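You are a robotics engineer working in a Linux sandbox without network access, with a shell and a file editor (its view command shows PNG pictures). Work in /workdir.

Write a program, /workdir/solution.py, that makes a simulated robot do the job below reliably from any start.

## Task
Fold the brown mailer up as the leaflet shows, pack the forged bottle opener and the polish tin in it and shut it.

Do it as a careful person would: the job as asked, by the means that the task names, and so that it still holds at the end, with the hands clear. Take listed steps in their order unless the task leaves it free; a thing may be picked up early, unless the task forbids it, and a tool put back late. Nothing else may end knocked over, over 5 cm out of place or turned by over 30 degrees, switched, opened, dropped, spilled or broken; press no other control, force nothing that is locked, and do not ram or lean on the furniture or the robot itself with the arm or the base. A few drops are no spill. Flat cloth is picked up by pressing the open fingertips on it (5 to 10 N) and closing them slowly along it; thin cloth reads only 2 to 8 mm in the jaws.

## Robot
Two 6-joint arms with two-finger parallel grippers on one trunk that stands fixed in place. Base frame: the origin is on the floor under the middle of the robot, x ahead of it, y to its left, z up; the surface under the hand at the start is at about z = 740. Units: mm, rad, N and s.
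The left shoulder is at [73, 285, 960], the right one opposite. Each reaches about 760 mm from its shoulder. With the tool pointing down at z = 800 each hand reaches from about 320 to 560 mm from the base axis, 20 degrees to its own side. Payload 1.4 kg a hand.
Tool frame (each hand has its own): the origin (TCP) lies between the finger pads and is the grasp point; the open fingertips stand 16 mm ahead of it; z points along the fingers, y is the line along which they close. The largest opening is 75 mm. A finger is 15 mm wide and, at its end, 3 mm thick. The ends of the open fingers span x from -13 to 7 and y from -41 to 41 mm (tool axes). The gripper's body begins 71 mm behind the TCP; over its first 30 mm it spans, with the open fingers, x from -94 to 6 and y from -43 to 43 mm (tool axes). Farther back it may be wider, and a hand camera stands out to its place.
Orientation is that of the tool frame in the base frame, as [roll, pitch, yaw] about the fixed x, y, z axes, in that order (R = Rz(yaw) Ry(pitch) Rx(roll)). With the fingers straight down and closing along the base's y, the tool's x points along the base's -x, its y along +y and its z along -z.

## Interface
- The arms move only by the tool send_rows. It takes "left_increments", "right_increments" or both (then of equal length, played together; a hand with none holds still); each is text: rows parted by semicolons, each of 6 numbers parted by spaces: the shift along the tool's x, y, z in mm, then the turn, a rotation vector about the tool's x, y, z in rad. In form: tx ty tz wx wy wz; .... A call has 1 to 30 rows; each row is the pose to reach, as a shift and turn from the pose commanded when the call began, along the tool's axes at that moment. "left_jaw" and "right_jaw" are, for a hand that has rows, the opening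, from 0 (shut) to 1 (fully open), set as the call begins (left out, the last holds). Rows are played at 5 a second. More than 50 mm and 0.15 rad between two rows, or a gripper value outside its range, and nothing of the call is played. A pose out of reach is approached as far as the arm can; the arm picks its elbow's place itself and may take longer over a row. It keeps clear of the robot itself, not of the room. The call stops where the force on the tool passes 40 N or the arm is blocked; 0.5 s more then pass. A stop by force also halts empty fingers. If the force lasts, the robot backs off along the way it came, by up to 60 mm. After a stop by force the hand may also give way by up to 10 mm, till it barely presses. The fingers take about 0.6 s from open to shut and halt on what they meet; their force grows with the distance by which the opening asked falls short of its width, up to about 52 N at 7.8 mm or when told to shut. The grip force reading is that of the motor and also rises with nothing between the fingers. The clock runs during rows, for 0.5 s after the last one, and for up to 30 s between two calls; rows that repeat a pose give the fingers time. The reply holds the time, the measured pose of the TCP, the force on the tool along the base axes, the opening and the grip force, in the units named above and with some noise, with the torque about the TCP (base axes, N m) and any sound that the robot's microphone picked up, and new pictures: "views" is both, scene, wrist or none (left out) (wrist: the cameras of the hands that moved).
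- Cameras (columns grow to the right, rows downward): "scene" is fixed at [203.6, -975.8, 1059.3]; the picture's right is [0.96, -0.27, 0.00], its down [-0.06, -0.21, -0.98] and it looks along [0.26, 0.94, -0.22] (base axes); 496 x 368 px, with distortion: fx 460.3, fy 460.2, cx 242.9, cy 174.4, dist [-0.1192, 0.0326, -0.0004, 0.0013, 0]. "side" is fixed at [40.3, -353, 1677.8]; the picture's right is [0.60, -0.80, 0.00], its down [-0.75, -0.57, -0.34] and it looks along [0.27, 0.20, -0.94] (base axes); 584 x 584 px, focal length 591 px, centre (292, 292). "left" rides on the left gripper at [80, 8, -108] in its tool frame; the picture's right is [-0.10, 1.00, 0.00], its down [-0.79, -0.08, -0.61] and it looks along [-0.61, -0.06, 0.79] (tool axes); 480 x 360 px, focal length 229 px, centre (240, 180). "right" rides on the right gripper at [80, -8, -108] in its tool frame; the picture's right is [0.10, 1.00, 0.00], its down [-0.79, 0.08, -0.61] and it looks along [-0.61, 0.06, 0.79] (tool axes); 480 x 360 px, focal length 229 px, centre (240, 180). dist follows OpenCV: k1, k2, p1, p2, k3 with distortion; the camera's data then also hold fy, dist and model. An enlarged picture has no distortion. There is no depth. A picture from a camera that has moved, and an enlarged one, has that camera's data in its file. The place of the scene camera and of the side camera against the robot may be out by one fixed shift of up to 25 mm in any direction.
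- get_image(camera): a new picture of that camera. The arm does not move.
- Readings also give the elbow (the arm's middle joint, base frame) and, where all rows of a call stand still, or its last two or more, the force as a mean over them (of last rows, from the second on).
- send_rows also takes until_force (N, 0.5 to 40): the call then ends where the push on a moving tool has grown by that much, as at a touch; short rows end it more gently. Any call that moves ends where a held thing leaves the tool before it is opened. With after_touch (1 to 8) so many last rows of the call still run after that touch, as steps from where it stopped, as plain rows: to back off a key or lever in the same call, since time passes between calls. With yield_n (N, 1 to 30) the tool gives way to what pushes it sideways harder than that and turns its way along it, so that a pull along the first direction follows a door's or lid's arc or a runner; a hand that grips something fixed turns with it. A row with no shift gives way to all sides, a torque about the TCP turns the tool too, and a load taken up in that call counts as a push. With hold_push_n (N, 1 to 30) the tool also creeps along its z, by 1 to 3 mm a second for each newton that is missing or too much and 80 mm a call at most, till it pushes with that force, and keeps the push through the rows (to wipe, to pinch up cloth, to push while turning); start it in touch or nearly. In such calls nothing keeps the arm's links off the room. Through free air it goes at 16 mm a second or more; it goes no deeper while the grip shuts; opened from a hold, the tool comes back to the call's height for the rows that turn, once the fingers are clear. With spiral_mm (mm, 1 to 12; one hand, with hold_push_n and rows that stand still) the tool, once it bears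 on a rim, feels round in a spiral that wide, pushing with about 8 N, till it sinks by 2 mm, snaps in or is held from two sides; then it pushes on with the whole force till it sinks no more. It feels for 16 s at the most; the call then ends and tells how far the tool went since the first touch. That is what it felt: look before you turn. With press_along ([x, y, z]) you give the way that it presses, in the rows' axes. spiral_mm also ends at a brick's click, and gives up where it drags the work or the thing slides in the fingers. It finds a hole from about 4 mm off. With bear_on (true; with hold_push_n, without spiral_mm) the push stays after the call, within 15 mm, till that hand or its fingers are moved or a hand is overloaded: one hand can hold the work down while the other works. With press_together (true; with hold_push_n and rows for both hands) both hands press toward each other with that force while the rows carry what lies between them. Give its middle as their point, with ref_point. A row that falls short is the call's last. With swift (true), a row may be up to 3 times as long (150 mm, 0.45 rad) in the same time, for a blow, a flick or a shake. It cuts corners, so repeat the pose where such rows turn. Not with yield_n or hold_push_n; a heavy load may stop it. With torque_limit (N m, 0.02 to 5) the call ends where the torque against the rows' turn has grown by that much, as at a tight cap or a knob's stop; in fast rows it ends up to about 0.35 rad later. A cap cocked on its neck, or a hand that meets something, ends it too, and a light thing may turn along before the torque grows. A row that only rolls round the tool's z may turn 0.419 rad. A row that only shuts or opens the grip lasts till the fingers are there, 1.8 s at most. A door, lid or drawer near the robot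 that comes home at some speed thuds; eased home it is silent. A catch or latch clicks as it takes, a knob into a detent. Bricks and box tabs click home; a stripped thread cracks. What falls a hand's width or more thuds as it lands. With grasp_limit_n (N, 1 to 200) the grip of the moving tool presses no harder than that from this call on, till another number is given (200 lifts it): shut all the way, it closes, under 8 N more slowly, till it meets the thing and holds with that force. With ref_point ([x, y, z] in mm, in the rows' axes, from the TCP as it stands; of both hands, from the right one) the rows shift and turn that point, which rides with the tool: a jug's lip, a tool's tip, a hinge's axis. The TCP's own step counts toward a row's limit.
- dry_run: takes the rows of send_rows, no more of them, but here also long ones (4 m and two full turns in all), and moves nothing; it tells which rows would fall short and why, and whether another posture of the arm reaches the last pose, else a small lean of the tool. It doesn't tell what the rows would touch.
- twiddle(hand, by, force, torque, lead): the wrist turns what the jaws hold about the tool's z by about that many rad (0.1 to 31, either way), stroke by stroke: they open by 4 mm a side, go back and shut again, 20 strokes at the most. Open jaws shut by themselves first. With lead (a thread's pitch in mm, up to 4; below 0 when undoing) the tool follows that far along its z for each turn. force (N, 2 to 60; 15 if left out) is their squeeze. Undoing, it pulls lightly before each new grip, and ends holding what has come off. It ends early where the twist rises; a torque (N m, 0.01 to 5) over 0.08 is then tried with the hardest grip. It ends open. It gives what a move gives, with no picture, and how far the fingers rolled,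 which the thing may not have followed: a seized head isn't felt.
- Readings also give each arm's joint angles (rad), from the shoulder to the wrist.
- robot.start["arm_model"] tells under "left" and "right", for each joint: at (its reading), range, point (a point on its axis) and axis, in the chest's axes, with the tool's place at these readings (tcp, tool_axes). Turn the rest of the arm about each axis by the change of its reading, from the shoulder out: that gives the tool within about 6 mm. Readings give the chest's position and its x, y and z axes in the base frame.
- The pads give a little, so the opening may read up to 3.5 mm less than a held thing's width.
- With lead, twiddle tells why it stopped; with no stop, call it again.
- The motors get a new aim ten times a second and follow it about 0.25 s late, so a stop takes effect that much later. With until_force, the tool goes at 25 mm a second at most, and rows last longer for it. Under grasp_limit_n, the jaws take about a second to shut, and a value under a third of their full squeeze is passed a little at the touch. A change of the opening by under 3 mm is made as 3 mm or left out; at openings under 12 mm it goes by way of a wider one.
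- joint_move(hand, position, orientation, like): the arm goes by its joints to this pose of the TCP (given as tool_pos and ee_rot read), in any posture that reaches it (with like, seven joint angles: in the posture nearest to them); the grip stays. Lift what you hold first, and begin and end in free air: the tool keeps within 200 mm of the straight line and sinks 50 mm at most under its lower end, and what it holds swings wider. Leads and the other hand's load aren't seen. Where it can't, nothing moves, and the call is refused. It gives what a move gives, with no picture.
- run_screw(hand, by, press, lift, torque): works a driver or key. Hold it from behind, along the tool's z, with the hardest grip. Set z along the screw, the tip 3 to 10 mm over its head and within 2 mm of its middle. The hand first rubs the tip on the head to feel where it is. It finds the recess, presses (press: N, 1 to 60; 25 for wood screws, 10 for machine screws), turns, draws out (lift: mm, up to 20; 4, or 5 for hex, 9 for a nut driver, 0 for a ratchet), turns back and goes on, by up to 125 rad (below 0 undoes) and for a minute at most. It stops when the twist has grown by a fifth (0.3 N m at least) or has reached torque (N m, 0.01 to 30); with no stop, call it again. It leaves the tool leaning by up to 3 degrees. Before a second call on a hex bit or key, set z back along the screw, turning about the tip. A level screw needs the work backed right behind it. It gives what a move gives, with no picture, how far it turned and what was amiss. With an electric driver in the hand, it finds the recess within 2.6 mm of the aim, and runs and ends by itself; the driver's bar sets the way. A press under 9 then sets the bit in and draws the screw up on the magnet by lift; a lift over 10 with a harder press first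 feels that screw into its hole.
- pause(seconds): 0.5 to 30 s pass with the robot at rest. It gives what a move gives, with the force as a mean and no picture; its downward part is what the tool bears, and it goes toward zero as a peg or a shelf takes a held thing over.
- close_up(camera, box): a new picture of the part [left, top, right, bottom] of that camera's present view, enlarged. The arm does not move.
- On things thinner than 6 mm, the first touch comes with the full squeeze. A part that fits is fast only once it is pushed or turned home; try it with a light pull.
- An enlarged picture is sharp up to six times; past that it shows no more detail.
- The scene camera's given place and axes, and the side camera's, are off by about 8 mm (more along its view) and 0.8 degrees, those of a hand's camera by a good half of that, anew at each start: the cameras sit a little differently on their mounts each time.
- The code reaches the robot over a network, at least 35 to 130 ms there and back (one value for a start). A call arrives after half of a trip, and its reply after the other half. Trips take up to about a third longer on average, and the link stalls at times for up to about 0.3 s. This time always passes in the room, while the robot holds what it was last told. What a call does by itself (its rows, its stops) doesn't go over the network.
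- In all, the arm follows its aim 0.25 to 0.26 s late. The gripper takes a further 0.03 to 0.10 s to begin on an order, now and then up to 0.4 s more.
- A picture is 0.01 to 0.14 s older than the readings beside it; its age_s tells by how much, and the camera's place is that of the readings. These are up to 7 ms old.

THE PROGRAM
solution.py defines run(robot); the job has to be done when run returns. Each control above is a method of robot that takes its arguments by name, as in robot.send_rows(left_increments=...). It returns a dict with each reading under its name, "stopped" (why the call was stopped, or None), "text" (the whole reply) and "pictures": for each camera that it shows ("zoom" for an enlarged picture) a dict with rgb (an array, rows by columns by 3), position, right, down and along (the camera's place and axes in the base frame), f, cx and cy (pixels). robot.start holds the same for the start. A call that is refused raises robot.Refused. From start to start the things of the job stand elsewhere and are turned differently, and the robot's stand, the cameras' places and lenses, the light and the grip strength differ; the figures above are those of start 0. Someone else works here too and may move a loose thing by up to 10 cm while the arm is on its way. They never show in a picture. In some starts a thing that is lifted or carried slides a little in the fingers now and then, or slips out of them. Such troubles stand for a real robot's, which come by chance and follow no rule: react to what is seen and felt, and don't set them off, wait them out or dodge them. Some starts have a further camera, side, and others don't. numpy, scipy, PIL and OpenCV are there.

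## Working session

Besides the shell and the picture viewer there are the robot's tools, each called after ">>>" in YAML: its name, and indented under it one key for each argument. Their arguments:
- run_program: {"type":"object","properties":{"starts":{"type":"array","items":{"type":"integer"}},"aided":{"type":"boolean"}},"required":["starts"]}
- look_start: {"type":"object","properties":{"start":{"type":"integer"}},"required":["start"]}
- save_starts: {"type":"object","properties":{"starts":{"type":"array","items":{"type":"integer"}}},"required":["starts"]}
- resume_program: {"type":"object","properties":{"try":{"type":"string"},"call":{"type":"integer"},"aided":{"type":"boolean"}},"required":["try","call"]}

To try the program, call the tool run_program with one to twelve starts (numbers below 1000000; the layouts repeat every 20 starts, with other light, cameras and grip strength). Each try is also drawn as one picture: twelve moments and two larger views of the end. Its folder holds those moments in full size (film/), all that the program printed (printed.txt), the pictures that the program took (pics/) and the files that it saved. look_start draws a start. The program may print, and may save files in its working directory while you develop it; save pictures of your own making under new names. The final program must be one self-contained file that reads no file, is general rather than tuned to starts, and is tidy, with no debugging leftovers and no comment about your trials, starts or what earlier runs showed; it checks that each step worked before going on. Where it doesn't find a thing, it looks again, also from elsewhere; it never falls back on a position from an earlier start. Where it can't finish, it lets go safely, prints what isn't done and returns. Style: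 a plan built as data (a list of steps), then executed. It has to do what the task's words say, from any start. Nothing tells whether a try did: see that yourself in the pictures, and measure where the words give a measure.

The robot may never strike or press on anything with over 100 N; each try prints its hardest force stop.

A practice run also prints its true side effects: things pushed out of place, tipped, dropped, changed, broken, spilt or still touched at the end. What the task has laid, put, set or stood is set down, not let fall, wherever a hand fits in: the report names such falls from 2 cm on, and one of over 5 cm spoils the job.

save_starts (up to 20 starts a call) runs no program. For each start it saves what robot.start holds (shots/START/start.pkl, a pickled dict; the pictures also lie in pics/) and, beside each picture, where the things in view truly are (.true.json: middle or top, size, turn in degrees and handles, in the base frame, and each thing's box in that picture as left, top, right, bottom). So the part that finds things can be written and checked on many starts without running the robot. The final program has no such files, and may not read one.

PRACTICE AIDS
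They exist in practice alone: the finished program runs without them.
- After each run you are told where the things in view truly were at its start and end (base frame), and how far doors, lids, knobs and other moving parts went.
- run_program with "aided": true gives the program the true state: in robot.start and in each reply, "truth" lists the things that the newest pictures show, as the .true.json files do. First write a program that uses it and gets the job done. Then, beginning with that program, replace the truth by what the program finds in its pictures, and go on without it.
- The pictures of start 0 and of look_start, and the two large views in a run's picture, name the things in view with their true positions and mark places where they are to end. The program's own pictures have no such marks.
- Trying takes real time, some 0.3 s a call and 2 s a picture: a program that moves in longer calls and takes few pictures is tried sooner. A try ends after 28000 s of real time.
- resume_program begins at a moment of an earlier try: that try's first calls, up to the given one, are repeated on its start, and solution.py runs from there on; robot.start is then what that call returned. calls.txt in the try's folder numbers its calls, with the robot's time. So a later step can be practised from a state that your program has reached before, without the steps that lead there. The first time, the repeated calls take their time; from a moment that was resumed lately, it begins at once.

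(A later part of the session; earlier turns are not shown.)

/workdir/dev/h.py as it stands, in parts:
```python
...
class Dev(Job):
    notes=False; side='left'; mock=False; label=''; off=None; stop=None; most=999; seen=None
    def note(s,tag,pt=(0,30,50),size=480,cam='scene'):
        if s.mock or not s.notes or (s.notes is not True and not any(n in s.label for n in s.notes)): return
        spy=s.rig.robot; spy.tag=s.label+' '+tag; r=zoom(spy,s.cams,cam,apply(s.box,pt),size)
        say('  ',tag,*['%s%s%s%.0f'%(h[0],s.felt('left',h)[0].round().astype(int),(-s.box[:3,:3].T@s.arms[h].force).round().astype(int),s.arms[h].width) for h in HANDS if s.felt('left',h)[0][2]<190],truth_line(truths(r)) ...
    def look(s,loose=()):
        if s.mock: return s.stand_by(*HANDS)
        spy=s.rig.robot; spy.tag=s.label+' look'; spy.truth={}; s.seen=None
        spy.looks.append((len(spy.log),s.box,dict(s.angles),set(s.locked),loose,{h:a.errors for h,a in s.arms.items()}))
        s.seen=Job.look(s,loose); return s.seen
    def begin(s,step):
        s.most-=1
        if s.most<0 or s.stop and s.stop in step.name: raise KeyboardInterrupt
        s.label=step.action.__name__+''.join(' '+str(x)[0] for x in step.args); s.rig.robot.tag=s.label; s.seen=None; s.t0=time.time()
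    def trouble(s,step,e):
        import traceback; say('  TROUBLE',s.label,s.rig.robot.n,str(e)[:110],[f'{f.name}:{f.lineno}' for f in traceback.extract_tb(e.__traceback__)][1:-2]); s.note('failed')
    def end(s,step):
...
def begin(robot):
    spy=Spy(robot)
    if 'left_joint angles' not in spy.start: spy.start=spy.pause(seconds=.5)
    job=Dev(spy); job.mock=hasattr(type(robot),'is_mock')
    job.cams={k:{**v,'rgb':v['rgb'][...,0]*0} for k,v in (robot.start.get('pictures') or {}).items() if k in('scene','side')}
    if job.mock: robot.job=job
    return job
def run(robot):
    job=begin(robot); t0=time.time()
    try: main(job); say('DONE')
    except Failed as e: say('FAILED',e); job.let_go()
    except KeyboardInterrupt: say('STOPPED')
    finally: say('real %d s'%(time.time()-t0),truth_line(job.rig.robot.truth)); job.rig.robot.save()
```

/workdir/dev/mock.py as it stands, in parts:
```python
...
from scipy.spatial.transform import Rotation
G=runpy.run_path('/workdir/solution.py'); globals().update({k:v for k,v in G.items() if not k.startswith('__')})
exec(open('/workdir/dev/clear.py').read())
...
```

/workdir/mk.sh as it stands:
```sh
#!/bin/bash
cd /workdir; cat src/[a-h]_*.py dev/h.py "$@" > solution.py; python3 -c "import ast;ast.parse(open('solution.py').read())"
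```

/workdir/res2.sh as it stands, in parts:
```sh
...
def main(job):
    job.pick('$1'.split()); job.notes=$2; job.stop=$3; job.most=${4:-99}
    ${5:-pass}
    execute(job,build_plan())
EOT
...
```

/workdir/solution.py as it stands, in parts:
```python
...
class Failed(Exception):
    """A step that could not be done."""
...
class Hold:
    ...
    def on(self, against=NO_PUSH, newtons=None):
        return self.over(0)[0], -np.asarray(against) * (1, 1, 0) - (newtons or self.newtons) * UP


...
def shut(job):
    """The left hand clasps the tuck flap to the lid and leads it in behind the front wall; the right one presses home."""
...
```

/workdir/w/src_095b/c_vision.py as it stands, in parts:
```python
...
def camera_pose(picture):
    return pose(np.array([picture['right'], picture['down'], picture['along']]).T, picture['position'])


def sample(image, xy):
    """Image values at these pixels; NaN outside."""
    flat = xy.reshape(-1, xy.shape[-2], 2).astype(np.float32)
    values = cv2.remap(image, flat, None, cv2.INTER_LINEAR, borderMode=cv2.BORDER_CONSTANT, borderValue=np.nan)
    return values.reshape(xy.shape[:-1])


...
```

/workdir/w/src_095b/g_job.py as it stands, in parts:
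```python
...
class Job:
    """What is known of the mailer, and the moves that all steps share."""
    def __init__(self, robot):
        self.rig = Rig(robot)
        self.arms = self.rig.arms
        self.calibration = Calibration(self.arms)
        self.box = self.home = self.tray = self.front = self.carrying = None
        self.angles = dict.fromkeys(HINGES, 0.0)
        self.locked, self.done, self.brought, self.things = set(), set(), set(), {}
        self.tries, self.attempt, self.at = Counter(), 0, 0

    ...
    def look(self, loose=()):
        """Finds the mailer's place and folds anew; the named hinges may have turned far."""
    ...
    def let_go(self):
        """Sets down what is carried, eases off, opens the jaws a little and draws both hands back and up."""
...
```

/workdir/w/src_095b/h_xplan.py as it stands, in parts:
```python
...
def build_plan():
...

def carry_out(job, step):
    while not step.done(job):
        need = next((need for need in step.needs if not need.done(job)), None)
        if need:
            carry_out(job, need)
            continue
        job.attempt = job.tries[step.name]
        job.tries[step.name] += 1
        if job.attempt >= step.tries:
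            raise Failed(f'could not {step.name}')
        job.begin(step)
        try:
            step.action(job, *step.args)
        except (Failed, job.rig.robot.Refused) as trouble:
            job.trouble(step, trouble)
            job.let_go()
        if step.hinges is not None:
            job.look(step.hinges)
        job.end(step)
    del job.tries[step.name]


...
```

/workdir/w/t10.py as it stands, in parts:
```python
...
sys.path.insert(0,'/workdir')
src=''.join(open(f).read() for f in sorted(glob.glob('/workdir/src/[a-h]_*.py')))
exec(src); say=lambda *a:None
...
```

```bash
cd /workdir; sed -n 1,94p src/a_geo.py; sed -n 61,101p src/b_blank.py; cat src/c_vision.py src/c_wtrack.py
```

```text
import re
from collections import Counter, namedtuple
from itertools import chain as chained, product

import cv2
import numpy as np
from scipy.optimize import least_squares
from scipy.spatial.transform import Rotation

TABLE_Z = 740.0
TIP = 16.0
HANDS = ('left', 'right')
SIDE = {'left': 1, 'right': -1}
OTHER = {'left': 'right', 'right': 'left'}


class Failed(Exception):
    """A step that could not be done."""


# ---------------------------------------------------------------- poses

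def rod(axis, angle):
    """Rotation matrix about a unit axis."""
    x, y, z = axis
    k = np.array([[0, -z, y], [z, 0, -x], [-y, x, 0]], float)
    return np.eye(3) + np.sin(angle) * k + (1 - np.cos(angle)) * k @ k


def rotv(v):
    angle = np.linalg.norm(v)
    return rod(np.asarray(v) / angle, angle) if angle > 1e-12 else np.eye(3)


def logr(R):
    v = np.array([R[2, 1] - R[1, 2], R[0, 2] - R[2, 0], R[1, 0] - R[0, 1]]) / 2
    s, c = np.linalg.norm(v), (np.trace(R) - 1) / 2
    if c < -0.99:
        return Rotation.from_matrix(R).as_rotvec()
    return v * (np.arctan2(s, c) / s) if s > 1e-12 else v


def rx(deg):
    return rod((1, 0, 0), np.radians(deg))


def ry(deg):
    return rod((0, 1, 0), np.radians(deg))


def rz(deg):
    return rod((0, 0, 1), np.radians(deg))


def pose(R=np.eye(3), p=(0, 0, 0)):
    T = np.eye(4)
    T[:3, :3], T[:3, 3] = R, p
    return T


def shift(x=0.0, y=0.0, z=0.0):
    return pose(p=(x, y, z))


def inv(T):
    return pose(T[:3, :3].T, -T[:3, :3].T @ T[:3, 3])


def apply(T, points):
    return np.asarray(points, float) @ T[:3, :3].T + T[:3, 3]


def nudge(x):
    """Small motion: three shifts in mm, three turns in mm at a lever of 200 mm."""
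    return pose(rotv(np.asarray(x[3:]) / 200), x[:3])


def twist(T):
    """Inverse of nudge."""
    return np.r_[T[:3, 3], 200 * logr(T[:3, :3])]


def between(A, B, s):
    return pose(A[:3, :3] @ rotv(s * logr(A[:3, :3].T @ B[:3, :3])), A[:3, 3] * (1 - s) + B[:3, 3] * s)


def on_table(x, y, yaw):
    return pose(rz(yaw), (x, y, TABLE_Z))


def place_of(T):
    """Inverse of on_table."""
    return np.array([T[0, 3], T[1, 3], np.degrees(np.arctan2(T[1, 0], T[0, 0]))])

    return hit


def on_blank(u, v):
    return np.any([inside(panel[3], u, v) for panel in PANELS.values()], axis=0)


def edge_samples(outline, step):
    """Points along an outline, with their outward normals."""
    corners = np.array(outline, float)
    ends = np.roll(corners, -1, axis=0)
    turn = np.sign(np.sum(corners[:, 0] * ends[:, 1] - corners[:, 1] * ends[:, 0]))
    points, normals = [], []
    for a, b in zip(corners, ends):
        length = np.linalg.norm(b - a)
        if length > 4.5:
            t, n = (b - a) / length, max(1, int((length - 3) / step))
            points += [a + t * (1.5 + (i + 0.5) / n * (length - 3)) for i in range(n)]
            normals += [turn * np.array([t[1], -t[0]])] * n
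    return np.array(points), np.array(normals)


def slot_outline(u, v):
    return [(u - 2.4, v - 11.6), (u + 2.4, v - 11.6), (u + 2.4, v + 11.6), (u - 2.4, v + 11.6)]


def flat_edges():
    """Where the flat blank borders on the table."""
    points, normals = (np.vstack(a) for a in zip(*(edge_samples(p[3], 4) for p in PANELS.values())))
    free = ~on_blank(*(points + 2 * normals).T) & ~on_blank(*(points + 6 * normals).T)
    points, normals = [points[free]], [normals[free]]
    for slot in SLOTS:
        p, n = edge_samples(slot_outline(*slot), 4)
        points.append(p)
        normals.append(-n)
    return (np.pad(np.vstack(a), ((0, 0), (0, 1))) for a in (points, normals))


FLAT_POINTS, FLAT_NORMALS = flat_edges()


# ---------------------------------------------------------------- pictures

def camera_pose(picture):
    return pose(np.array([picture['right'], picture['down'], picture['along']]).T, picture['position'])


def sample(image, xy):
    """Image values at these pixels; NaN outside."""
    flat = xy.reshape(-1, xy.shape[-2], 2).astype(np.float32)
    values = cv2.remap(image, flat, None, cv2.INTER_LINEAR, borderMode=cv2.BORDER_CONSTANT, borderValue=np.nan)
    return values.reshape(xy.shape[:-1])


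class View:
    """A hand camera's picture, with the arm's joint angles when it was taken."""

    def __init__(self, arm, picture):
        self.hand, self.q = arm.hand, arm.q
        self.f, self.centre = picture['f'], np.array([picture['cx'], picture['cy']]) - 0.5
        rgb = cv2.GaussianBlur(picture['rgb'].astype(np.float32), (0, 0), 0.8)
        r, g, b = np.moveaxis(rgb, -1, 0)
        self.light = np.where(self.hand_mask(arm, r.shape), np.nan, r + g + b + 30).astype(np.float32)
        self.brown, self.green = (r - b) / self.light, (2 * g - r - b) / self.light
        self.red = (self.brown - np.nanpercentile(self.brown, 30)) * self.light

    def hand_mask(self, arm, shape):
        """The pixels that the gripper itself may cover."""
        mask, mount = np.zeros(shape, np.uint8), camera_mount(arm.hand) @ nudge(arm.errors[:6])
        for part in gripper_parts(arm.width)[:5]:
            hull = cv2.convexHull(self.project(mount, part)[0].round().astype(np.int32))
            cv2.fillConvexPoly(mask, hull, 1)
        return cv2.dilate(mask, disc(13 if arm.calibrated else 35)) > 0

    def project(self, camera, points):
        d = (points - camera[:3, 3]) @ camera[:3, :3]
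        return self.f * d[..., :2] / np.maximum(d[..., 2:], 1) + self.centre, d[..., 2]

    def flatten(self, image, camera, points):
        """What the picture shows at these points of the room."""
        xy, depth = self.project(camera, points)
        return np.where(depth > 20, sample(image, np.clip(xy, -9, 9999)), np.nan)


def camera_mount(hand):
    s = SIDE[hand]
    axes = np.array([[-0.0974 * s, 0.9952, 0], [-0.787, -0.077 * s, -0.6122], [-0.6093, -0.0596 * s, 0.7907]])
    return pose(Rotation.from_matrix(axes.T).as_matrix(), (80, 8 * s, -108))


def gripper_parts(width):
    """Corner points of the gripper's convex parts in the tool frame: fingers, body, motor, camera."""
    def slab(x0, x1, y0, y1, z):
        return [(x, y, z) for x in (x0, x1) for y in (y0, y1)]
    w = width / 2
    parts = []
    for s in (1, -1):
        tip, waist = slab(-7, 6.5, s * w, s * (w + 2.5), 16), slab(-28, 7, s * w, s * (w + 7.5), -7)
        parts += [tip + waist, waist + slab(-62, 7, s * w, s * (w + 27), -42) + slab(-75, 7, s * w, s * (w + 27), -62)]
    parts.append(slab(-94, 7, -46, 46, -58) + slab(-94, 7, -46, 46, -80))
    parts.append(slab(-92, -14, -31, 31, -80) + slab(-76, -14, -31, 31, -200))
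    parts.append(slab(70, 102, -22, 22, -100) + slab(70, 102, -22, 22, -134))
    return [np.array(part, float) for part in parts]


def table_grid(step, height=0.0):
    x, y = np.meshgrid(np.arange(60, 820, step), np.arange(-600, 600, step), indexing='ij')
    return np.stack([x, y, np.full(x.shape, TABLE_Z + height)], -1)


def disc(size):
    return cv2.getStructuringElement(cv2.MORPH_ELLIPSE, (size, size))


def table_tint(brown):
    """Brownness of the bare table and of the card, from values that hold both."""
    values = brown[np.isfinite(brown)]
    table = np.percentile(values, 25)
    card = values[values > table + 0.06]
    return table, np.median(card) if len(card) > 50 else table + 0.1


def search_blank(view, camera):
    """Rough place of the flat blank by its shape, and how well that fits."""
    step = 6
    grid = table_grid(step)
    brown = view.flatten(view.brown, camera, grid)
    if np.isfinite(brown).sum() < 1000:
        return None, 0.0
    table, card = table_tint(brown)
    vote = np.nan_to_num(np.clip((brown - (table + card) / 2) / (card - table) * 4, -1, 1)).astype(np.float32)
    vote = cv2.copyMakeBorder(vote, 50, 50, 50, 50, cv2.BORDER_CONSTANT, value=0)
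    x, y = np.meshgrid(*[np.arange(-50, 51) * step] * 2, indexing='ij')
    shape = on_blank(x, y).astype(np.float32)
    shape = 1.8 * shape - 0.8 * cv2.dilate(shape, disc(13))
    best = (0.0, None)
    for yaw in range(-180, 180, 4):
        turned = cv2.warpAffine(shape, cv2.getRotationMatrix2D((50, 50), yaw, 1), (101, 101))
        _, score, _, (col, row) = cv2.minMaxLoc(cv2.matchTemplate(vote, turned, cv2.TM_CCORR))
        if score > best[0]:
            best = (score, on_table(*grid[row, col, :2], yaw))
    return best[1], best[0] / np.abs(shape).sum()


def find_edges(view, camera, points, normals, reach):
    """For outline points of card against the table, the nearest such edge in the picture."""
    xy, depth = view.project(camera, points)
    along = view.project(camera, points + np.cross((0, 0, 1), normals))[0] - xy
    across = along[:, ::-1] * (1, -1) / (np.linalg.norm(along, axis=1)[:, None] + 1e-9)
    across *= np.sign(((view.project(camera, points + normals)[0] - xy) * across).sum(1))[:, None]
    offsets = np.arange(-reach - 3, reach + 3.01, 0.5)
    lines = np.clip(xy[:, None] + offsets[None, :, None] * across[:, None], -9, 9999)
    brown = sample(view.brown, lines)
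    drop = brown[:, :-6] - brown[:, 6:]
    seen = (depth > 30) & np.isfinite(drop[:, len(offsets) // 2 - 3])
    drop, offsets, rows = np.nan_to_num(drop), offsets[3:-3], np.arange(len(xy))
    k = (drop * (1 - 0.3 * np.abs(offsets) / reach)).argmax(1)
    found = seen & (drop[rows, k] > 0.035) & (k > 2) & (k < len(offsets) - 3)
    k = np.clip(k, 3, len(offsets) - 4)
    weights = np.stack([np.maximum(drop[rows, k + j] - 0.6 * drop[rows, k], 0) for j in range(-3, 4)], 1)
    offset = offsets[k] + weights @ (np.arange(-3, 4) * 0.5) / (weights.sum(1) + 1e-9)
    return seen, found, xy + offset[:, None] * across, across


def fit_camera(view, camera, reach):
    """Pose of the camera in the flat blank's frame and the root of its information, or None."""
    x = np.zeros(6)
    for span, scale in ((30, 8), (30, 6), (20, 4), (10, 2), (6, 1), (4, 0.5), (3, 0.5)):
        if span > reach:
            continue
        now = camera @ nudge(x)
        points = FLAT_POINTS.copy()
        points[:, 2] = np.where(((now[:3, 3] - points) * FLAT_NORMALS).sum(1) > 0, 0.8, CARD)
        seen, found, xy, across = find_edges(view, now, points, FLAT_NORMALS, span)
        if found.sum() < 40:
            return None
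        points, xy, across = points[found], xy[found], across[found]
        fit = least_squares(lambda x: np.r_[((view.project(camera @ nudge(x), points)[0] - xy) * across).sum(1),
                                            x * scale / 30], x, loss='cauchy', f_scale=scale, max_nfev=15)
        x = fit.x
    good = (np.abs(fit.fun[:-6]) < 0.8).sum()
    if good < max(50, 0.7 * seen.sum()):
        return None
    spread = np.linalg.inv(fit.jac.T @ fit.jac) + 0.3 ** 2 * np.eye(6)
    return camera @ nudge(x), np.linalg.cholesky(np.linalg.inv(spread)).T


Patch = namedtuple('Patch', 'place length width area inner around')


def patches(mask, unseen, grid):
    """Each patch in the mask that is wholly in view, with the cells that it covers and those just around it."""
    count, labels = cv2.connectedComponents(cv2.morphologyEx(mask.astype(np.uint8), cv2.MORPH_CLOSE, disc(3)))
    cut = labels[cv2.dilate(unseen.astype(np.uint8), disc(3)) > 0]
    for k in np.setdiff1d(np.flatnonzero(np.bincount(labels.ravel(), minlength=count) > 150), np.r_[0, cut]):
        cells = (labels == k).astype(np.uint8)
        points = grid[cells > 0][:, :2]
        mean = points.mean(0)
        axes = np.linalg.svd(points - mean, full_matrices=False)[2]
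        low, high = np.percentile((points - mean) @ axes.T, (0.3, 99.7), axis=0)
        place = on_table(*(mean + axes[0] * (low[0] + high[0]) / 2), np.degrees(np.arctan2(*axes[0, ::-1])))
        yield Patch(place, *(high - low), 4 * len(points), cells > cv2.erode(cells, disc(5)),
                    (cv2.dilate(cells, disc(7)) > cv2.dilate(cells, disc(3))) & ~unseen)


def has_ring(view, camera, place):
    """Whether the table shows through a ring at either end of a long thing."""
    centres = np.array([(s * a, b, 4) for s in (-1, 1) for a in range(38, 62, 2) for b in range(-8, 9, 2)])
    circle = np.array([(cosd(a), sind(a), 0) for a in range(0, 360, 30)])
    hole, ring = (view.flatten(view.light, camera, apply(place, centres[:, None] + r * circle)) for r in (3, 14))
    return np.any(hole.mean(1) > 1.08 * np.percentile(ring, 85, axis=1))


def find_ware(name, view, camera):
    """Places where the view shows the green tin or the dark, long opener on the table."""
    grid = table_grid(2, 11)
    light, brown, green = (view.flatten(image, camera, grid) for image in (view.light, view.brown, view.green))
    unseen = np.isnan(light) | (np.linalg.norm(grid[..., :2] - camera[:2, 3], axis=-1) > 2 * (camera[2, 3] - TABLE_Z))
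    if unseen.all():
        return []
    brown, green = brown - np.percentile(brown[~unseen], 30), green - np.median(green[~unseen])
    if name == 'tin':
        finds = ([p.place for p in patches(green > least, unseen, grid) if 44 < p.length < 90 and 42 < p.width < 64
                  and p.area > max(1400, 0.6 * p.length * p.width) and np.median(green[p.inner]) > 1.3 * least]
                 for least in (0.09, 0.07, 0.055, 0.045))
    else:
        shade = light / cv2.morphologyEx(np.nan_to_num(light, nan=1), cv2.MORPH_CLOSE, disc(31))
        finds = ([p.place for p in patches((shade < most) & (np.abs(brown) < 0.075) & (green < 0.06), unseen, grid)
                  if 118 < p.length < 160 and 25 < p.width < 60 and 2000 < p.area < 5500
                  and np.median(light[p.around]) > 1.2 * np.median(light[p.inner]) and np.percentile(brown[p.around], 70) < 0.05
                  and has_ring(view, camera, p.place)]
                 for most in (0.62, 0.68, 0.74, 0.55, 0.78, 0.82))
    return next(filter(None, finds), [])


def in_tray(name, view, camera, box):
    """Whether the tray's brown floor shows enough of the tin's green or the opener's grey."""
    u, v = np.meshgrid(np.arange(-86, 87, 2), np.arange(-50, 51, 2))
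    floor = apply(box, np.stack([u, v, np.full(u.shape, 12)], -1))
    light, brown, green = (view.flatten(image, camera, floor) for image in (view.light, view.brown, view.green))
    brown, green = brown * light / (light - 29), green - np.nanpercentile(green, 30)
    grey = (brown < np.nanpercentile(brown, 70) - 0.07) & (green < 0.03)
    say('  tray', name, 4 * np.sum(green > 0.06), 4 * np.sum(grey), np.isfinite(brown).mean().round(2))
    return 4 * np.sum(green > 0.06) > 700 if name == 'tin' else 4 * np.sum(grey) > 1100


# ---------------------------------------------------------------- following the mailer

HINGES = list(PANELS)
MAP_U, MAP_V = np.meshgrid(np.arange(-215.0, 216), np.arange(-115.0, 271), indexing='ij')
PANEL_MAP = np.max([inside(panel[3], MAP_U, MAP_V) * (k + 1) for k, panel in enumerate(PANELS.values())], axis=0) - 1
LEAST_FOLD = [-1 if name.endswith('outer') else -50 for name in HINGES]
EDGE_STEP = 6
EDGES = np.array([(k, *point, CARD / 2, *normal, 0) for k, panel in enumerate(PANELS.values())
                  for point, normal in zip(*edge_samples(panel[3], EDGE_STEP))])
EDGE_PANEL = EDGES[:, 0].astype(int)


def stacked_frames(angles):
    return np.array(list(panel_frames(angles).values()))


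def carried(frames, points):
    return np.einsum('nij,nj->ni', frames[:, :3, :3], points) + frames[:, :3, 3]


def first_hit(frames, eye, points):
    """How far along the ray from the eye to each point the nearest card lies: 1 at the point, inf for none."""
    eyes = np.einsum('kji,kj->ki', frames[:, :3, :3], eye - frames[:, :3, 3])[:, None]
    rays = (points - eye) @ frames[:, :3, :3]
    t = (CARD / 2 - eyes[..., 2]) / (rays[..., 2] + 1e-9)
    u, v = (np.clip(eyes[..., i] + t * rays[..., i] - grid[0, 0] + 0.5, 0, grid.shape[i] - 1).astype(int)
            for i, grid in enumerate((MAP_U, MAP_V)))
    return np.where((PANEL_MAP[u, v] == np.arange(len(frames))[:, None]) & (t > 0), t, np.inf).min(0)


class Contours:
    """The edges that a camera should see of the mailer: against the room (outer) or against other card."""

    def __init__(self, view, camera, frames):
        own, eye = frames[EDGE_PANEL], camera[:3, 3]
        points, normals, faces = carried(own, EDGES[:, 1:4]), np.einsum('nij,nj->ni', own[:, :3, :3], EDGES[:, 4:]), own[:, :3, 2]
        along, far = np.cross(faces, normals), np.linalg.norm(points - eye, axis=1)
        out = np.cross(along, points - eye)
        out *= (np.sign((out * normals).sum(1)) / (np.linalg.norm(out, axis=1) + 1e-9))[:, None]
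        lift = CARD / 2 * np.sign((out * faces).sum(1))[:, None]
        edge = points + lift * faces
        probe = edge + out * (far / 110)[:, None]
        beyond = (first_hit(frames, eye, probe) - 1) * (np.abs(((probe - eye) * faces).sum(1)) + 1e-9)
        before = (first_hit(frames, eye, points - normals) - 1) * far
        xy, depth = view.project(camera, edge)
        across = view.project(camera, edge + along)[0] - xy
        length = np.linalg.norm(across, axis=1) + 1e-9
        across = across[:, ::-1] * (1, -1) / length[:, None]
        across *= np.sign(((view.project(camera, edge + out)[0] - xy) * across).sum(1))[:, None]
        keep = (beyond > 7) & (before > -2) & (depth > 30) & np.isfinite(sample(view.brown, xy[None]))[0]
        self.view, self.panel, self.flat = view, EDGE_PANEL[keep], (EDGES[:, 1:4] + lift * UP)[keep]
        self.points, self.xy, self.across = edge[keep], xy[keep], across[keep]
        self.outer, self.weight = np.isinf(beyond[keep]), np.minimum(1.5 * length[keep], 1) / self.layers(length[keep])

    def layers(self, length):
        """How many edges lie on the same line of the picture at each point; together they count as one."""
        aside, ahead = (np.abs(axis @ self.xy.T - (axis * self.xy).sum(1)[:, None])
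                        for axis in (self.across, self.across[:, ::-1] * (1, -1)))
        same = (aside < 2.5) & (self.across @ self.across.T > 0.9)
        return np.maximum(same * np.maximum(1 - ahead / 12, 0) @ length * EDGE_STEP / 12, 1)

    def contrast(self, offsets):
        """How much each edge shows, 1 being plainly, when it is shifted outward by these numbers of pixels."""
        if not len(self.xy):
            return np.zeros((0, len(offsets)))

        def sides(image, apart):
            return (sample(image, self.xy[:, None] + (offsets + s)[None, :, None] * self.across[:, None]) for s in (-apart, apart))

        (red_in, red_out), (light_in, light_out) = sides(self.view.red, 1.25), sides(self.view.light, 1.25)
        level = np.nan_to_num(light_in + light_out, nan=400).mean(1, keepdims=True) / 2
        change = np.hypot((red_in - red_out) / 0.06, (light_in - light_out) / 0.18) / level
        browner = np.subtract(*sides(self.view.brown, 3)) / 0.05
        return np.nan_to_num(change * np.where(self.outer[:, None], np.clip(browner, -0.3, 1), 1))

    def score(self):
        return self.weight @ (np.clip(self.contrast(np.array([-1.0, 0, 1])).max(1), -0.5, 1) - 0.5)

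    def match(self, reach):
        """For each edge, how far out it shows best, and whether it shows at all."""
        offsets = np.arange(-reach - 1.5, reach + 1.51, 0.5)
        contrast = self.contrast(offsets)
        best = 3 + (np.minimum(contrast, 1 + 0.2 * contrast) * (1 - 0.3 * np.abs(offsets) / reach))[:, 3:-3].argmax(1)
        near = np.take_along_axis(contrast, best[:, None] + np.arange(-3, 4), 1)
        weights = np.maximum(near - 0.6 * near[:, 3:4], 0)
        found = (near[:, 3] > 0.55) & (near[:, 3] >= near[:, ::6].max(1))
        return offsets[best] + weights @ np.arange(-1.5, 1.6, 0.5) / (weights.sum(1) + 1e-9), found


class Sighting:
    """The mailer's place and fold angles, fitted to some views from a first guess."""

    def __init__(self, views, cameras, box, angles, locked):
        self.views, self.cameras, self.box, self.angles = views, cameras, box, dict(angles)
        self.expected, self.locked = dict(angles), locked | {'floor', 'left rim', 'right rim'}
        self.tipped = angles['floor'] > 5
        self.share, self.shown = 0.0, {}

    def contours(self, angles=None):
        frames = stacked_frames(angles or self.angles)
        return [Contours(view, inv(self.box) @ camera, frames) for view, camera in zip(self.views, self.cameras)]

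    def search_place(self, far, turn):
        """Tries places within that far and turn of the guess."""
        step = far / 12
        x, y = (a.ravel() for a in np.meshgrid(*[np.linspace(-far, far, 25)] * 2))
        shifts, yaws = np.c_[x, y, 0 * x][:, None], np.linspace(-turn, turn, 13)
        scores = np.zeros((len(yaws), len(x))) - 0.01 * np.hypot(x, y) - 0.03 * np.abs(yaws)[:, None]
        for c, camera in zip(self.contours(), self.cameras):
            points, across = c.points[c.outer][::2], 0.5 * max(step, 4) * c.across[c.outer][::2]
            for i, yaw in enumerate(yaws if len(points) else ()):
                xy = np.clip(c.view.project(inv(self.box) @ camera, points @ rz(yaw).T + shifts)[0], -99, 9999)
                drop = np.nan_to_num(sample(c.view.brown, xy - across) - sample(c.view.brown, xy + across))
                scores[i] += np.clip(drop / 0.08, -1, 1).sum(1)
        i, k = np.unravel_index(scores.argmax(), scores.shape)
        self.box = self.box @ pose(rz(yaws[i]), shifts[k, 0])

    def search_hinge(self, name):
        """Tries a hinge through its range. A rim turns as its inner wall does, a tipped floor as the back wall."""
        tied = 'floor' if name == 'back' and self.tipped else name.replace('inner', 'rim')

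        def turned(deg):
            return {**self.angles, tied: self.angles[tied] + deg - self.angles[name], name: deg}

        def score(deg):
            return sum(c.score() for c in self.contours(turned(deg))) - 0.03 * abs(deg - self.expected[name])

        most = 136 if name.endswith(('ear', 'wing', 'tuck')) else 101
        tried = np.arange(-44.0 if 'front ear' in name else -4.0, most, 4 if tied == name else 2)
        self.angles = turned(max([self.angles[name], *tried], key=score))

    def refine(self, loose=(), reaches=(5, 4, 3, 2, 2)):
        """Gauss-Newton steps on the place, the angles and small corrections of the cameras."""
        play = [0.01 if name in self.locked else 15 if name in loose else 2 for name in HINGES]
        spread = np.r_[50, 50, 50, play, [1.5, 1.5, 1.5, 1, 1, 1] * len(self.views)]
        n, x, cameras = 3 + len(HINGES), np.zeros(len(spread)), self.cameras
        box, first = self.box, np.array([self.angles[name] for name in HINGES])

        def state(x):
            return (box @ nudge([x[0], x[1], 0, 0, 0, x[2]]), dict(zip(HINGES, np.maximum(first + x[3:n], LEAST_FOLD))),
                    [camera @ nudge(y) for camera, y in zip(cameras, x[n:].reshape(-1, 6))])

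        def shifts(x, contours):
            box, angles, cameras = state(x)
            frames = box @ stacked_frames(angles)
            return np.concatenate([((c.view.project(camera, carried(frames[c.panel], c.flat))[0] - c.xy) * c.across).sum(1)
                                   for c, camera in zip(contours, cameras)])

        for reach in reaches:
            contours = self.contours()
            offset, found = (np.concatenate(a) for a in zip(*(c.match(reach) for c in contours)))
            outer, weight = (np.concatenate([getattr(c, key) for c in contours]) for key in ('outer', 'weight'))
            J = np.array([shifts(x + 0.1 * e, contours) / 0.1 for e in np.eye(len(x))]).T
            step = np.zeros(len(x))
            for _ in range(5):
                trust = found * weight * np.where(outer, 1, 0.5) / (1 + ((offset - J @ step) / (reach / 3)) ** 2)
                step = np.linalg.solve(J.T * trust @ J + np.diag(spread ** -2.0), J.T @ (trust * offset) - x / spread ** 2)
            x += step
            self.box, self.angles, self.cameras = state(x)
        self.cameras = cameras
        good, panel = found & (np.abs(offset - J @ step) < 1.2), np.concatenate([c.panel for c in contours])
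        self.share = (weight * good)[outer].sum() / (weight[outer].sum() + 10)
        self.shown = {name: ((weight * good)[panel == k].sum(), weight[panel == k].sum()) for k, name in enumerate(PANELS)}

    def doubtful(self):
        """The hinges whose panels should show in the views but do not."""
        return [name for name in HINGES if name not in self.locked and self.shown[name][0] < 0.5 * self.shown[name][1] - 2]

    def fit(self, loose, far):
        if far:
            self.search_place(120, 30)
        self.search_place(24, 9)
        loose = [name for name in HINGES if name not in self.locked and (name in loose or name == 'back' and self.tipped)]
        for _ in range(2):
            self.refine(loose, (6, 4, 3))
            loose += [name for name in self.doubtful() if name not in loose and self.share > 0.5]
            for name in sorted(loose, key=HINGES.index):
                self.search_hinge(name)
        self.refine(loose)
        return self
```

```bash
cd /workdir; python3 - <<'E'
p='src/h_xplan.py'; s=open(p).read()
a=s.index("def carry_out(")
s=s[:a]+'''def succeeds(job, name, action, *args):
    """Runs an action. If it goes wrong, says so and draws the hands back."""
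    try:
        action(job, *args)
    except (Failed, job.rig.robot.Refused) as trouble:
        job.trouble(name, trouble)
        job.let_go()
        return False
    return True


def carry_out(job, step):
    while not step.done(job):
        need = next((need for need in step.needs if not need.done(job)), None)
        if need:
            carry_out(job, need)
            continue
        job.attempt = job.tries[step.name]
        job.tries[step.name] += 1
        if job.attempt >= step.tries:
            raise Failed(f'could not {step.name}')
        job.begin(step)
        succeeds(job, step.name, step.action, *step.args)
        if step.hinges is not None and not succeeds(job, 'look at the mailer', type(job).look, step.hinges):
            job.look(step.hinges)
        job.end(step)
    del job.tries[step.name]


def execute(job, plan):
    for i, step in enumerate(plan):
        try:
            carry_out(job, step)
        except (Failed, job.rig.robot.Refused) as trouble:
            job.let_go()
            print(f'Gave up: {trouble}. Not done:', '; '.join(left.name for left in plan[i:]))
            return
    print('The mailer is folded, packed and shut.')
'''
open(p,'w').write(s)
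p='src/g_job.py'; s=open(p).read()
s=s.replace("self.tries, self.attempt, self.at = Counter(), 0, 0","self.tries, self.attempt = Counter(), 0")
open(p,'w').write(s)
p='dev/h.py'; s=open(p).read()
s=s.replace("notes=False; side","at=0; notes=False; side")
open(p,'w').write(s)
E
grep -ln "execute(job,build_plan())" dev/*.py res2.sh res.sh; sed -i 's/execute(job,build_plan())/execute(job,build_plan()[job.at:])/' dev/*.py res2.sh
cat > fin.py <<'E'
import glob,re,ast
HEAD='''"""Folds a flat mailer into a box, packs a bottle opener and a polish tin in it and shuts it.

The hand cameras find the blank, learn the arms' errors from its outline and follow every fold from then on.
The plan at the end of this file lists the steps; each is checked by sight or touch and repeated where needed.
Lengths are in mm, forces in N, and angles in degrees unless they are joint angles.
"""

'''
s=''.join(open(f).read() for f in sorted(glob.glob('/workdir/src/[a-h]_*.py')))
s=re.sub(r'(?m)^\s*?(job\.note|job\.begin|job\.end|say)\(.*\n','',s)
s=s.replace("job.trouble(name, trouble)","print(f'Could not {name} at this attempt: {trouble}')").replace('type(job).look','Job.look')
s=HEAD+s.rstrip()+'\n\n\ndef run(robot):\n    execute(Job(robot), build_plan())\n'
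s=re.sub(r'\n{4,}','\n\n\n',s)
ast.parse(s); open('/workdir/solution.py','w').write(s)
E
python3 fin.py; wc solution.py; python3 -m pyflakes solution.py 2>&1 | head; python3 -m pycodestyle --max-line-length=130 solution.py 2>&1 | head; awk 'length>125{print FILENAME":"NR": "length}' solution.py; grep -n "say\|note\|truth\|open(" solution.py
python3 - <<'E'
import ast,re,collections
s=open('/workdir/solution.py').read(); t=ast.parse(s)
words=collections.Counter(re.findall(r'\w+',s))
for n in ast.walk(t):
    if isinstance(n,(ast.FunctionDef,ast.ClassDef)) and words[n.name]<2: print('unused',n.name)
    if isinstance(n,ast.FunctionDef):
        st=[x.id for x in ast.walk(n) if isinstance(x,ast.Name) and isinstance(x.ctx,ast.Store)]+[a.arg for a in n.args.args+n.args.kwonlyargs]
        ld={x.id for x in ast.walk(n) if isinstance(x,ast.Name) and isinstance(x.ctx,ast.Load)}
        u=set(st)-ld-{'_','self'}
        if u: print(n.name,u)
for n in t.body:
    if isinstance(n,ast.Assign):
        for x in ast.walk(n.targets[0]):
            if isinstance(x,ast.Name) and words[x.id]<2: print('unused',x.id)
E
```

```text
dev/all.py
dev/drag.py
dev/r.py
res2.sh
res.sh
 2035 12483 96643 solution.py
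python3.13: No module named pyflakes
python3.13: No module named pycodestyle
solution.py:473: 128
solution.py:524: 130
solution.py:556: 131
solution.py:1100: 132
solution.py:1150: 126
solution.py:1433: 132
1997:    """Runs an action. If it goes wrong, says so and draws the hands back."""
unused camera_pose
unused run
```

```bash
cd /workdir; python3 - <<'E'
p='src/c_vision.py'; s=open(p).read()
a=s.index("def camera_pose("); b=s.index("def sample(")
open(p,'w').write(s[:a]+s[b:])
E
grep -l camera_pose dev/*.py w/*.py *.py | head -20 | tr '\n' ' '; awk 'length>120 && $0 !~ /^ *(job\.note|say)\(/ {print FILENAME":"FNR": "$0}' src/*.py
```

```text
solution.py src/c_vision.py:185:                   and np.median(light[p.around]) > 1.2 * np.median(light[p.inner]) and np.percentile(brown[p.around], 70) < 0.05
src/c_wtrack.py:36:         points, normals, faces = carried(own, EDGES[:, 1:4]), np.einsum('nij,nj->ni', own[:, :3, :3], EDGES[:, 4:]), own[:, :3, 2]
src/c_wtrack.py:68:             return (sample(image, self.xy[:, None] + (offsets + s)[None, :, None] * self.across[:, None]) for s in (-apart, apart))
src/c_wtrack.py:146:             return np.concatenate([((c.view.project(camera, carried(frames[c.panel], c.flat))[0] - c.xy) * c.across).sum(1)
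src/c_wtrack.py:157:                 step = np.linalg.solve(J.T * trust @ J + np.diag(spread ** -2.0), J.T @ (trust * offset) - x / spread ** 2)
src/c_wtrack.py:163:         self.shown = {name: ((weight * good)[panel == k].sum(), weight[panel == k].sum()) for k, name in enumerate(PANELS)}
src/c_wtrack.py:167:         return [name for name in HINGES if name not in self.locked and self.shown[name][0] < 0.5 * self.shown[name][1] - 2]
src/c_wtrack.py:173:         loose = [name for name in HINGES if name not in self.locked and (name in loose or name == 'back' and self.tipped)]
src/d_rig.py:9:     SPREAD = np.array([5, 5, 5, 1.5, 1.5, 1.5, 1, 1, 1, 4, 2, 2, 0.01, 0.03, 0.05, 0.12, 0.3, 0.5, 12, 12, 8, 3, 3, 0.1])
src/d_rig.py:130:             n = max(1, int(0.99 + max(far / step, angle / turn, change / 5, (angle + change) / 8, (far + 5 * change) / 46)))
src/d_rig.py:145:             n = int(8 * max(max(np.linalg.norm(m[:3, 3]) / 36, np.linalg.norm(logr(m[:3, :3])) / 0.12) for m in moves)) + 1
src/g_job.py:112:                 attempt(hand, lambda T: shift(y=25 * SIDE[hand], z=50) @ T) or attempt(hand, lambda T: shift(y=50 * SIDE[hand]) @ T)
src/h_asurvey.py:4: BLANK_SURVEY = [(300, 230, 280, 35, 5, 0), (380, 230, 240, 80, 0, 0), (400, 260, 280, 30, 15, 0), (270, 200, 260, 70, -10, 0)]
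src/h_awares.py:83:             way = [grip_at(rz(turn * t) @ R, start[:2] + g * (end[:2] - start[:2]), LOW_CARRY) for g, t in zip(gone, turned)]
src/h_awares.py:135:     return name in job.done or lies is not None and not in_the_way(job, name, lies) and bool(packing_way(job, name, lies))
src/h_steps.py:3: DRAG_SPOTS = [(u * s, v) for s in (-1, 1) for u, v in ((183, 0), (122, 0), (120, -78), (120, 78), (104, 175), (55, 240), (55, -80))]
src/h_steps.py:54:         if apart(pair) > 150 and all(arms_gap(job, [drag_pose(h, box, spot, path, 60) for h, spot in zip(HANDS, pair)]) > 30
src/h_steps.py:67:     leeway = (10, 20, 4.5) if len(job.calibration.places) < 2 else (14, 30, 6) if job.home is not job.tray else (20, 30, 7)
src/h_steps.py:210:     job.move_both(*[back_ear(a, first - a, (0, 1.5, -3), min(way, 190 * (1 - cosd(a)))) for a in range(0, turned + 1, 5)],
src/h_steps.py:324:         (10, 3, -45, (4.5, 2)), (25, 3, -45, (4.5, 2)), (45, 4, -40, (4, 1)), (65, 9, -35, (3, 0)), (83, 18, -35, (3, 0)))
src/h_steps.py:488:     """The right hand bends the tuck flap by its edge, unless that is creased; the left one takes it over and bends it on."""
src/h_steps.py:522:     """The left hand clasps the tuck flap to the lid and leads it in behind the front wall; the right one presses home."""
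```

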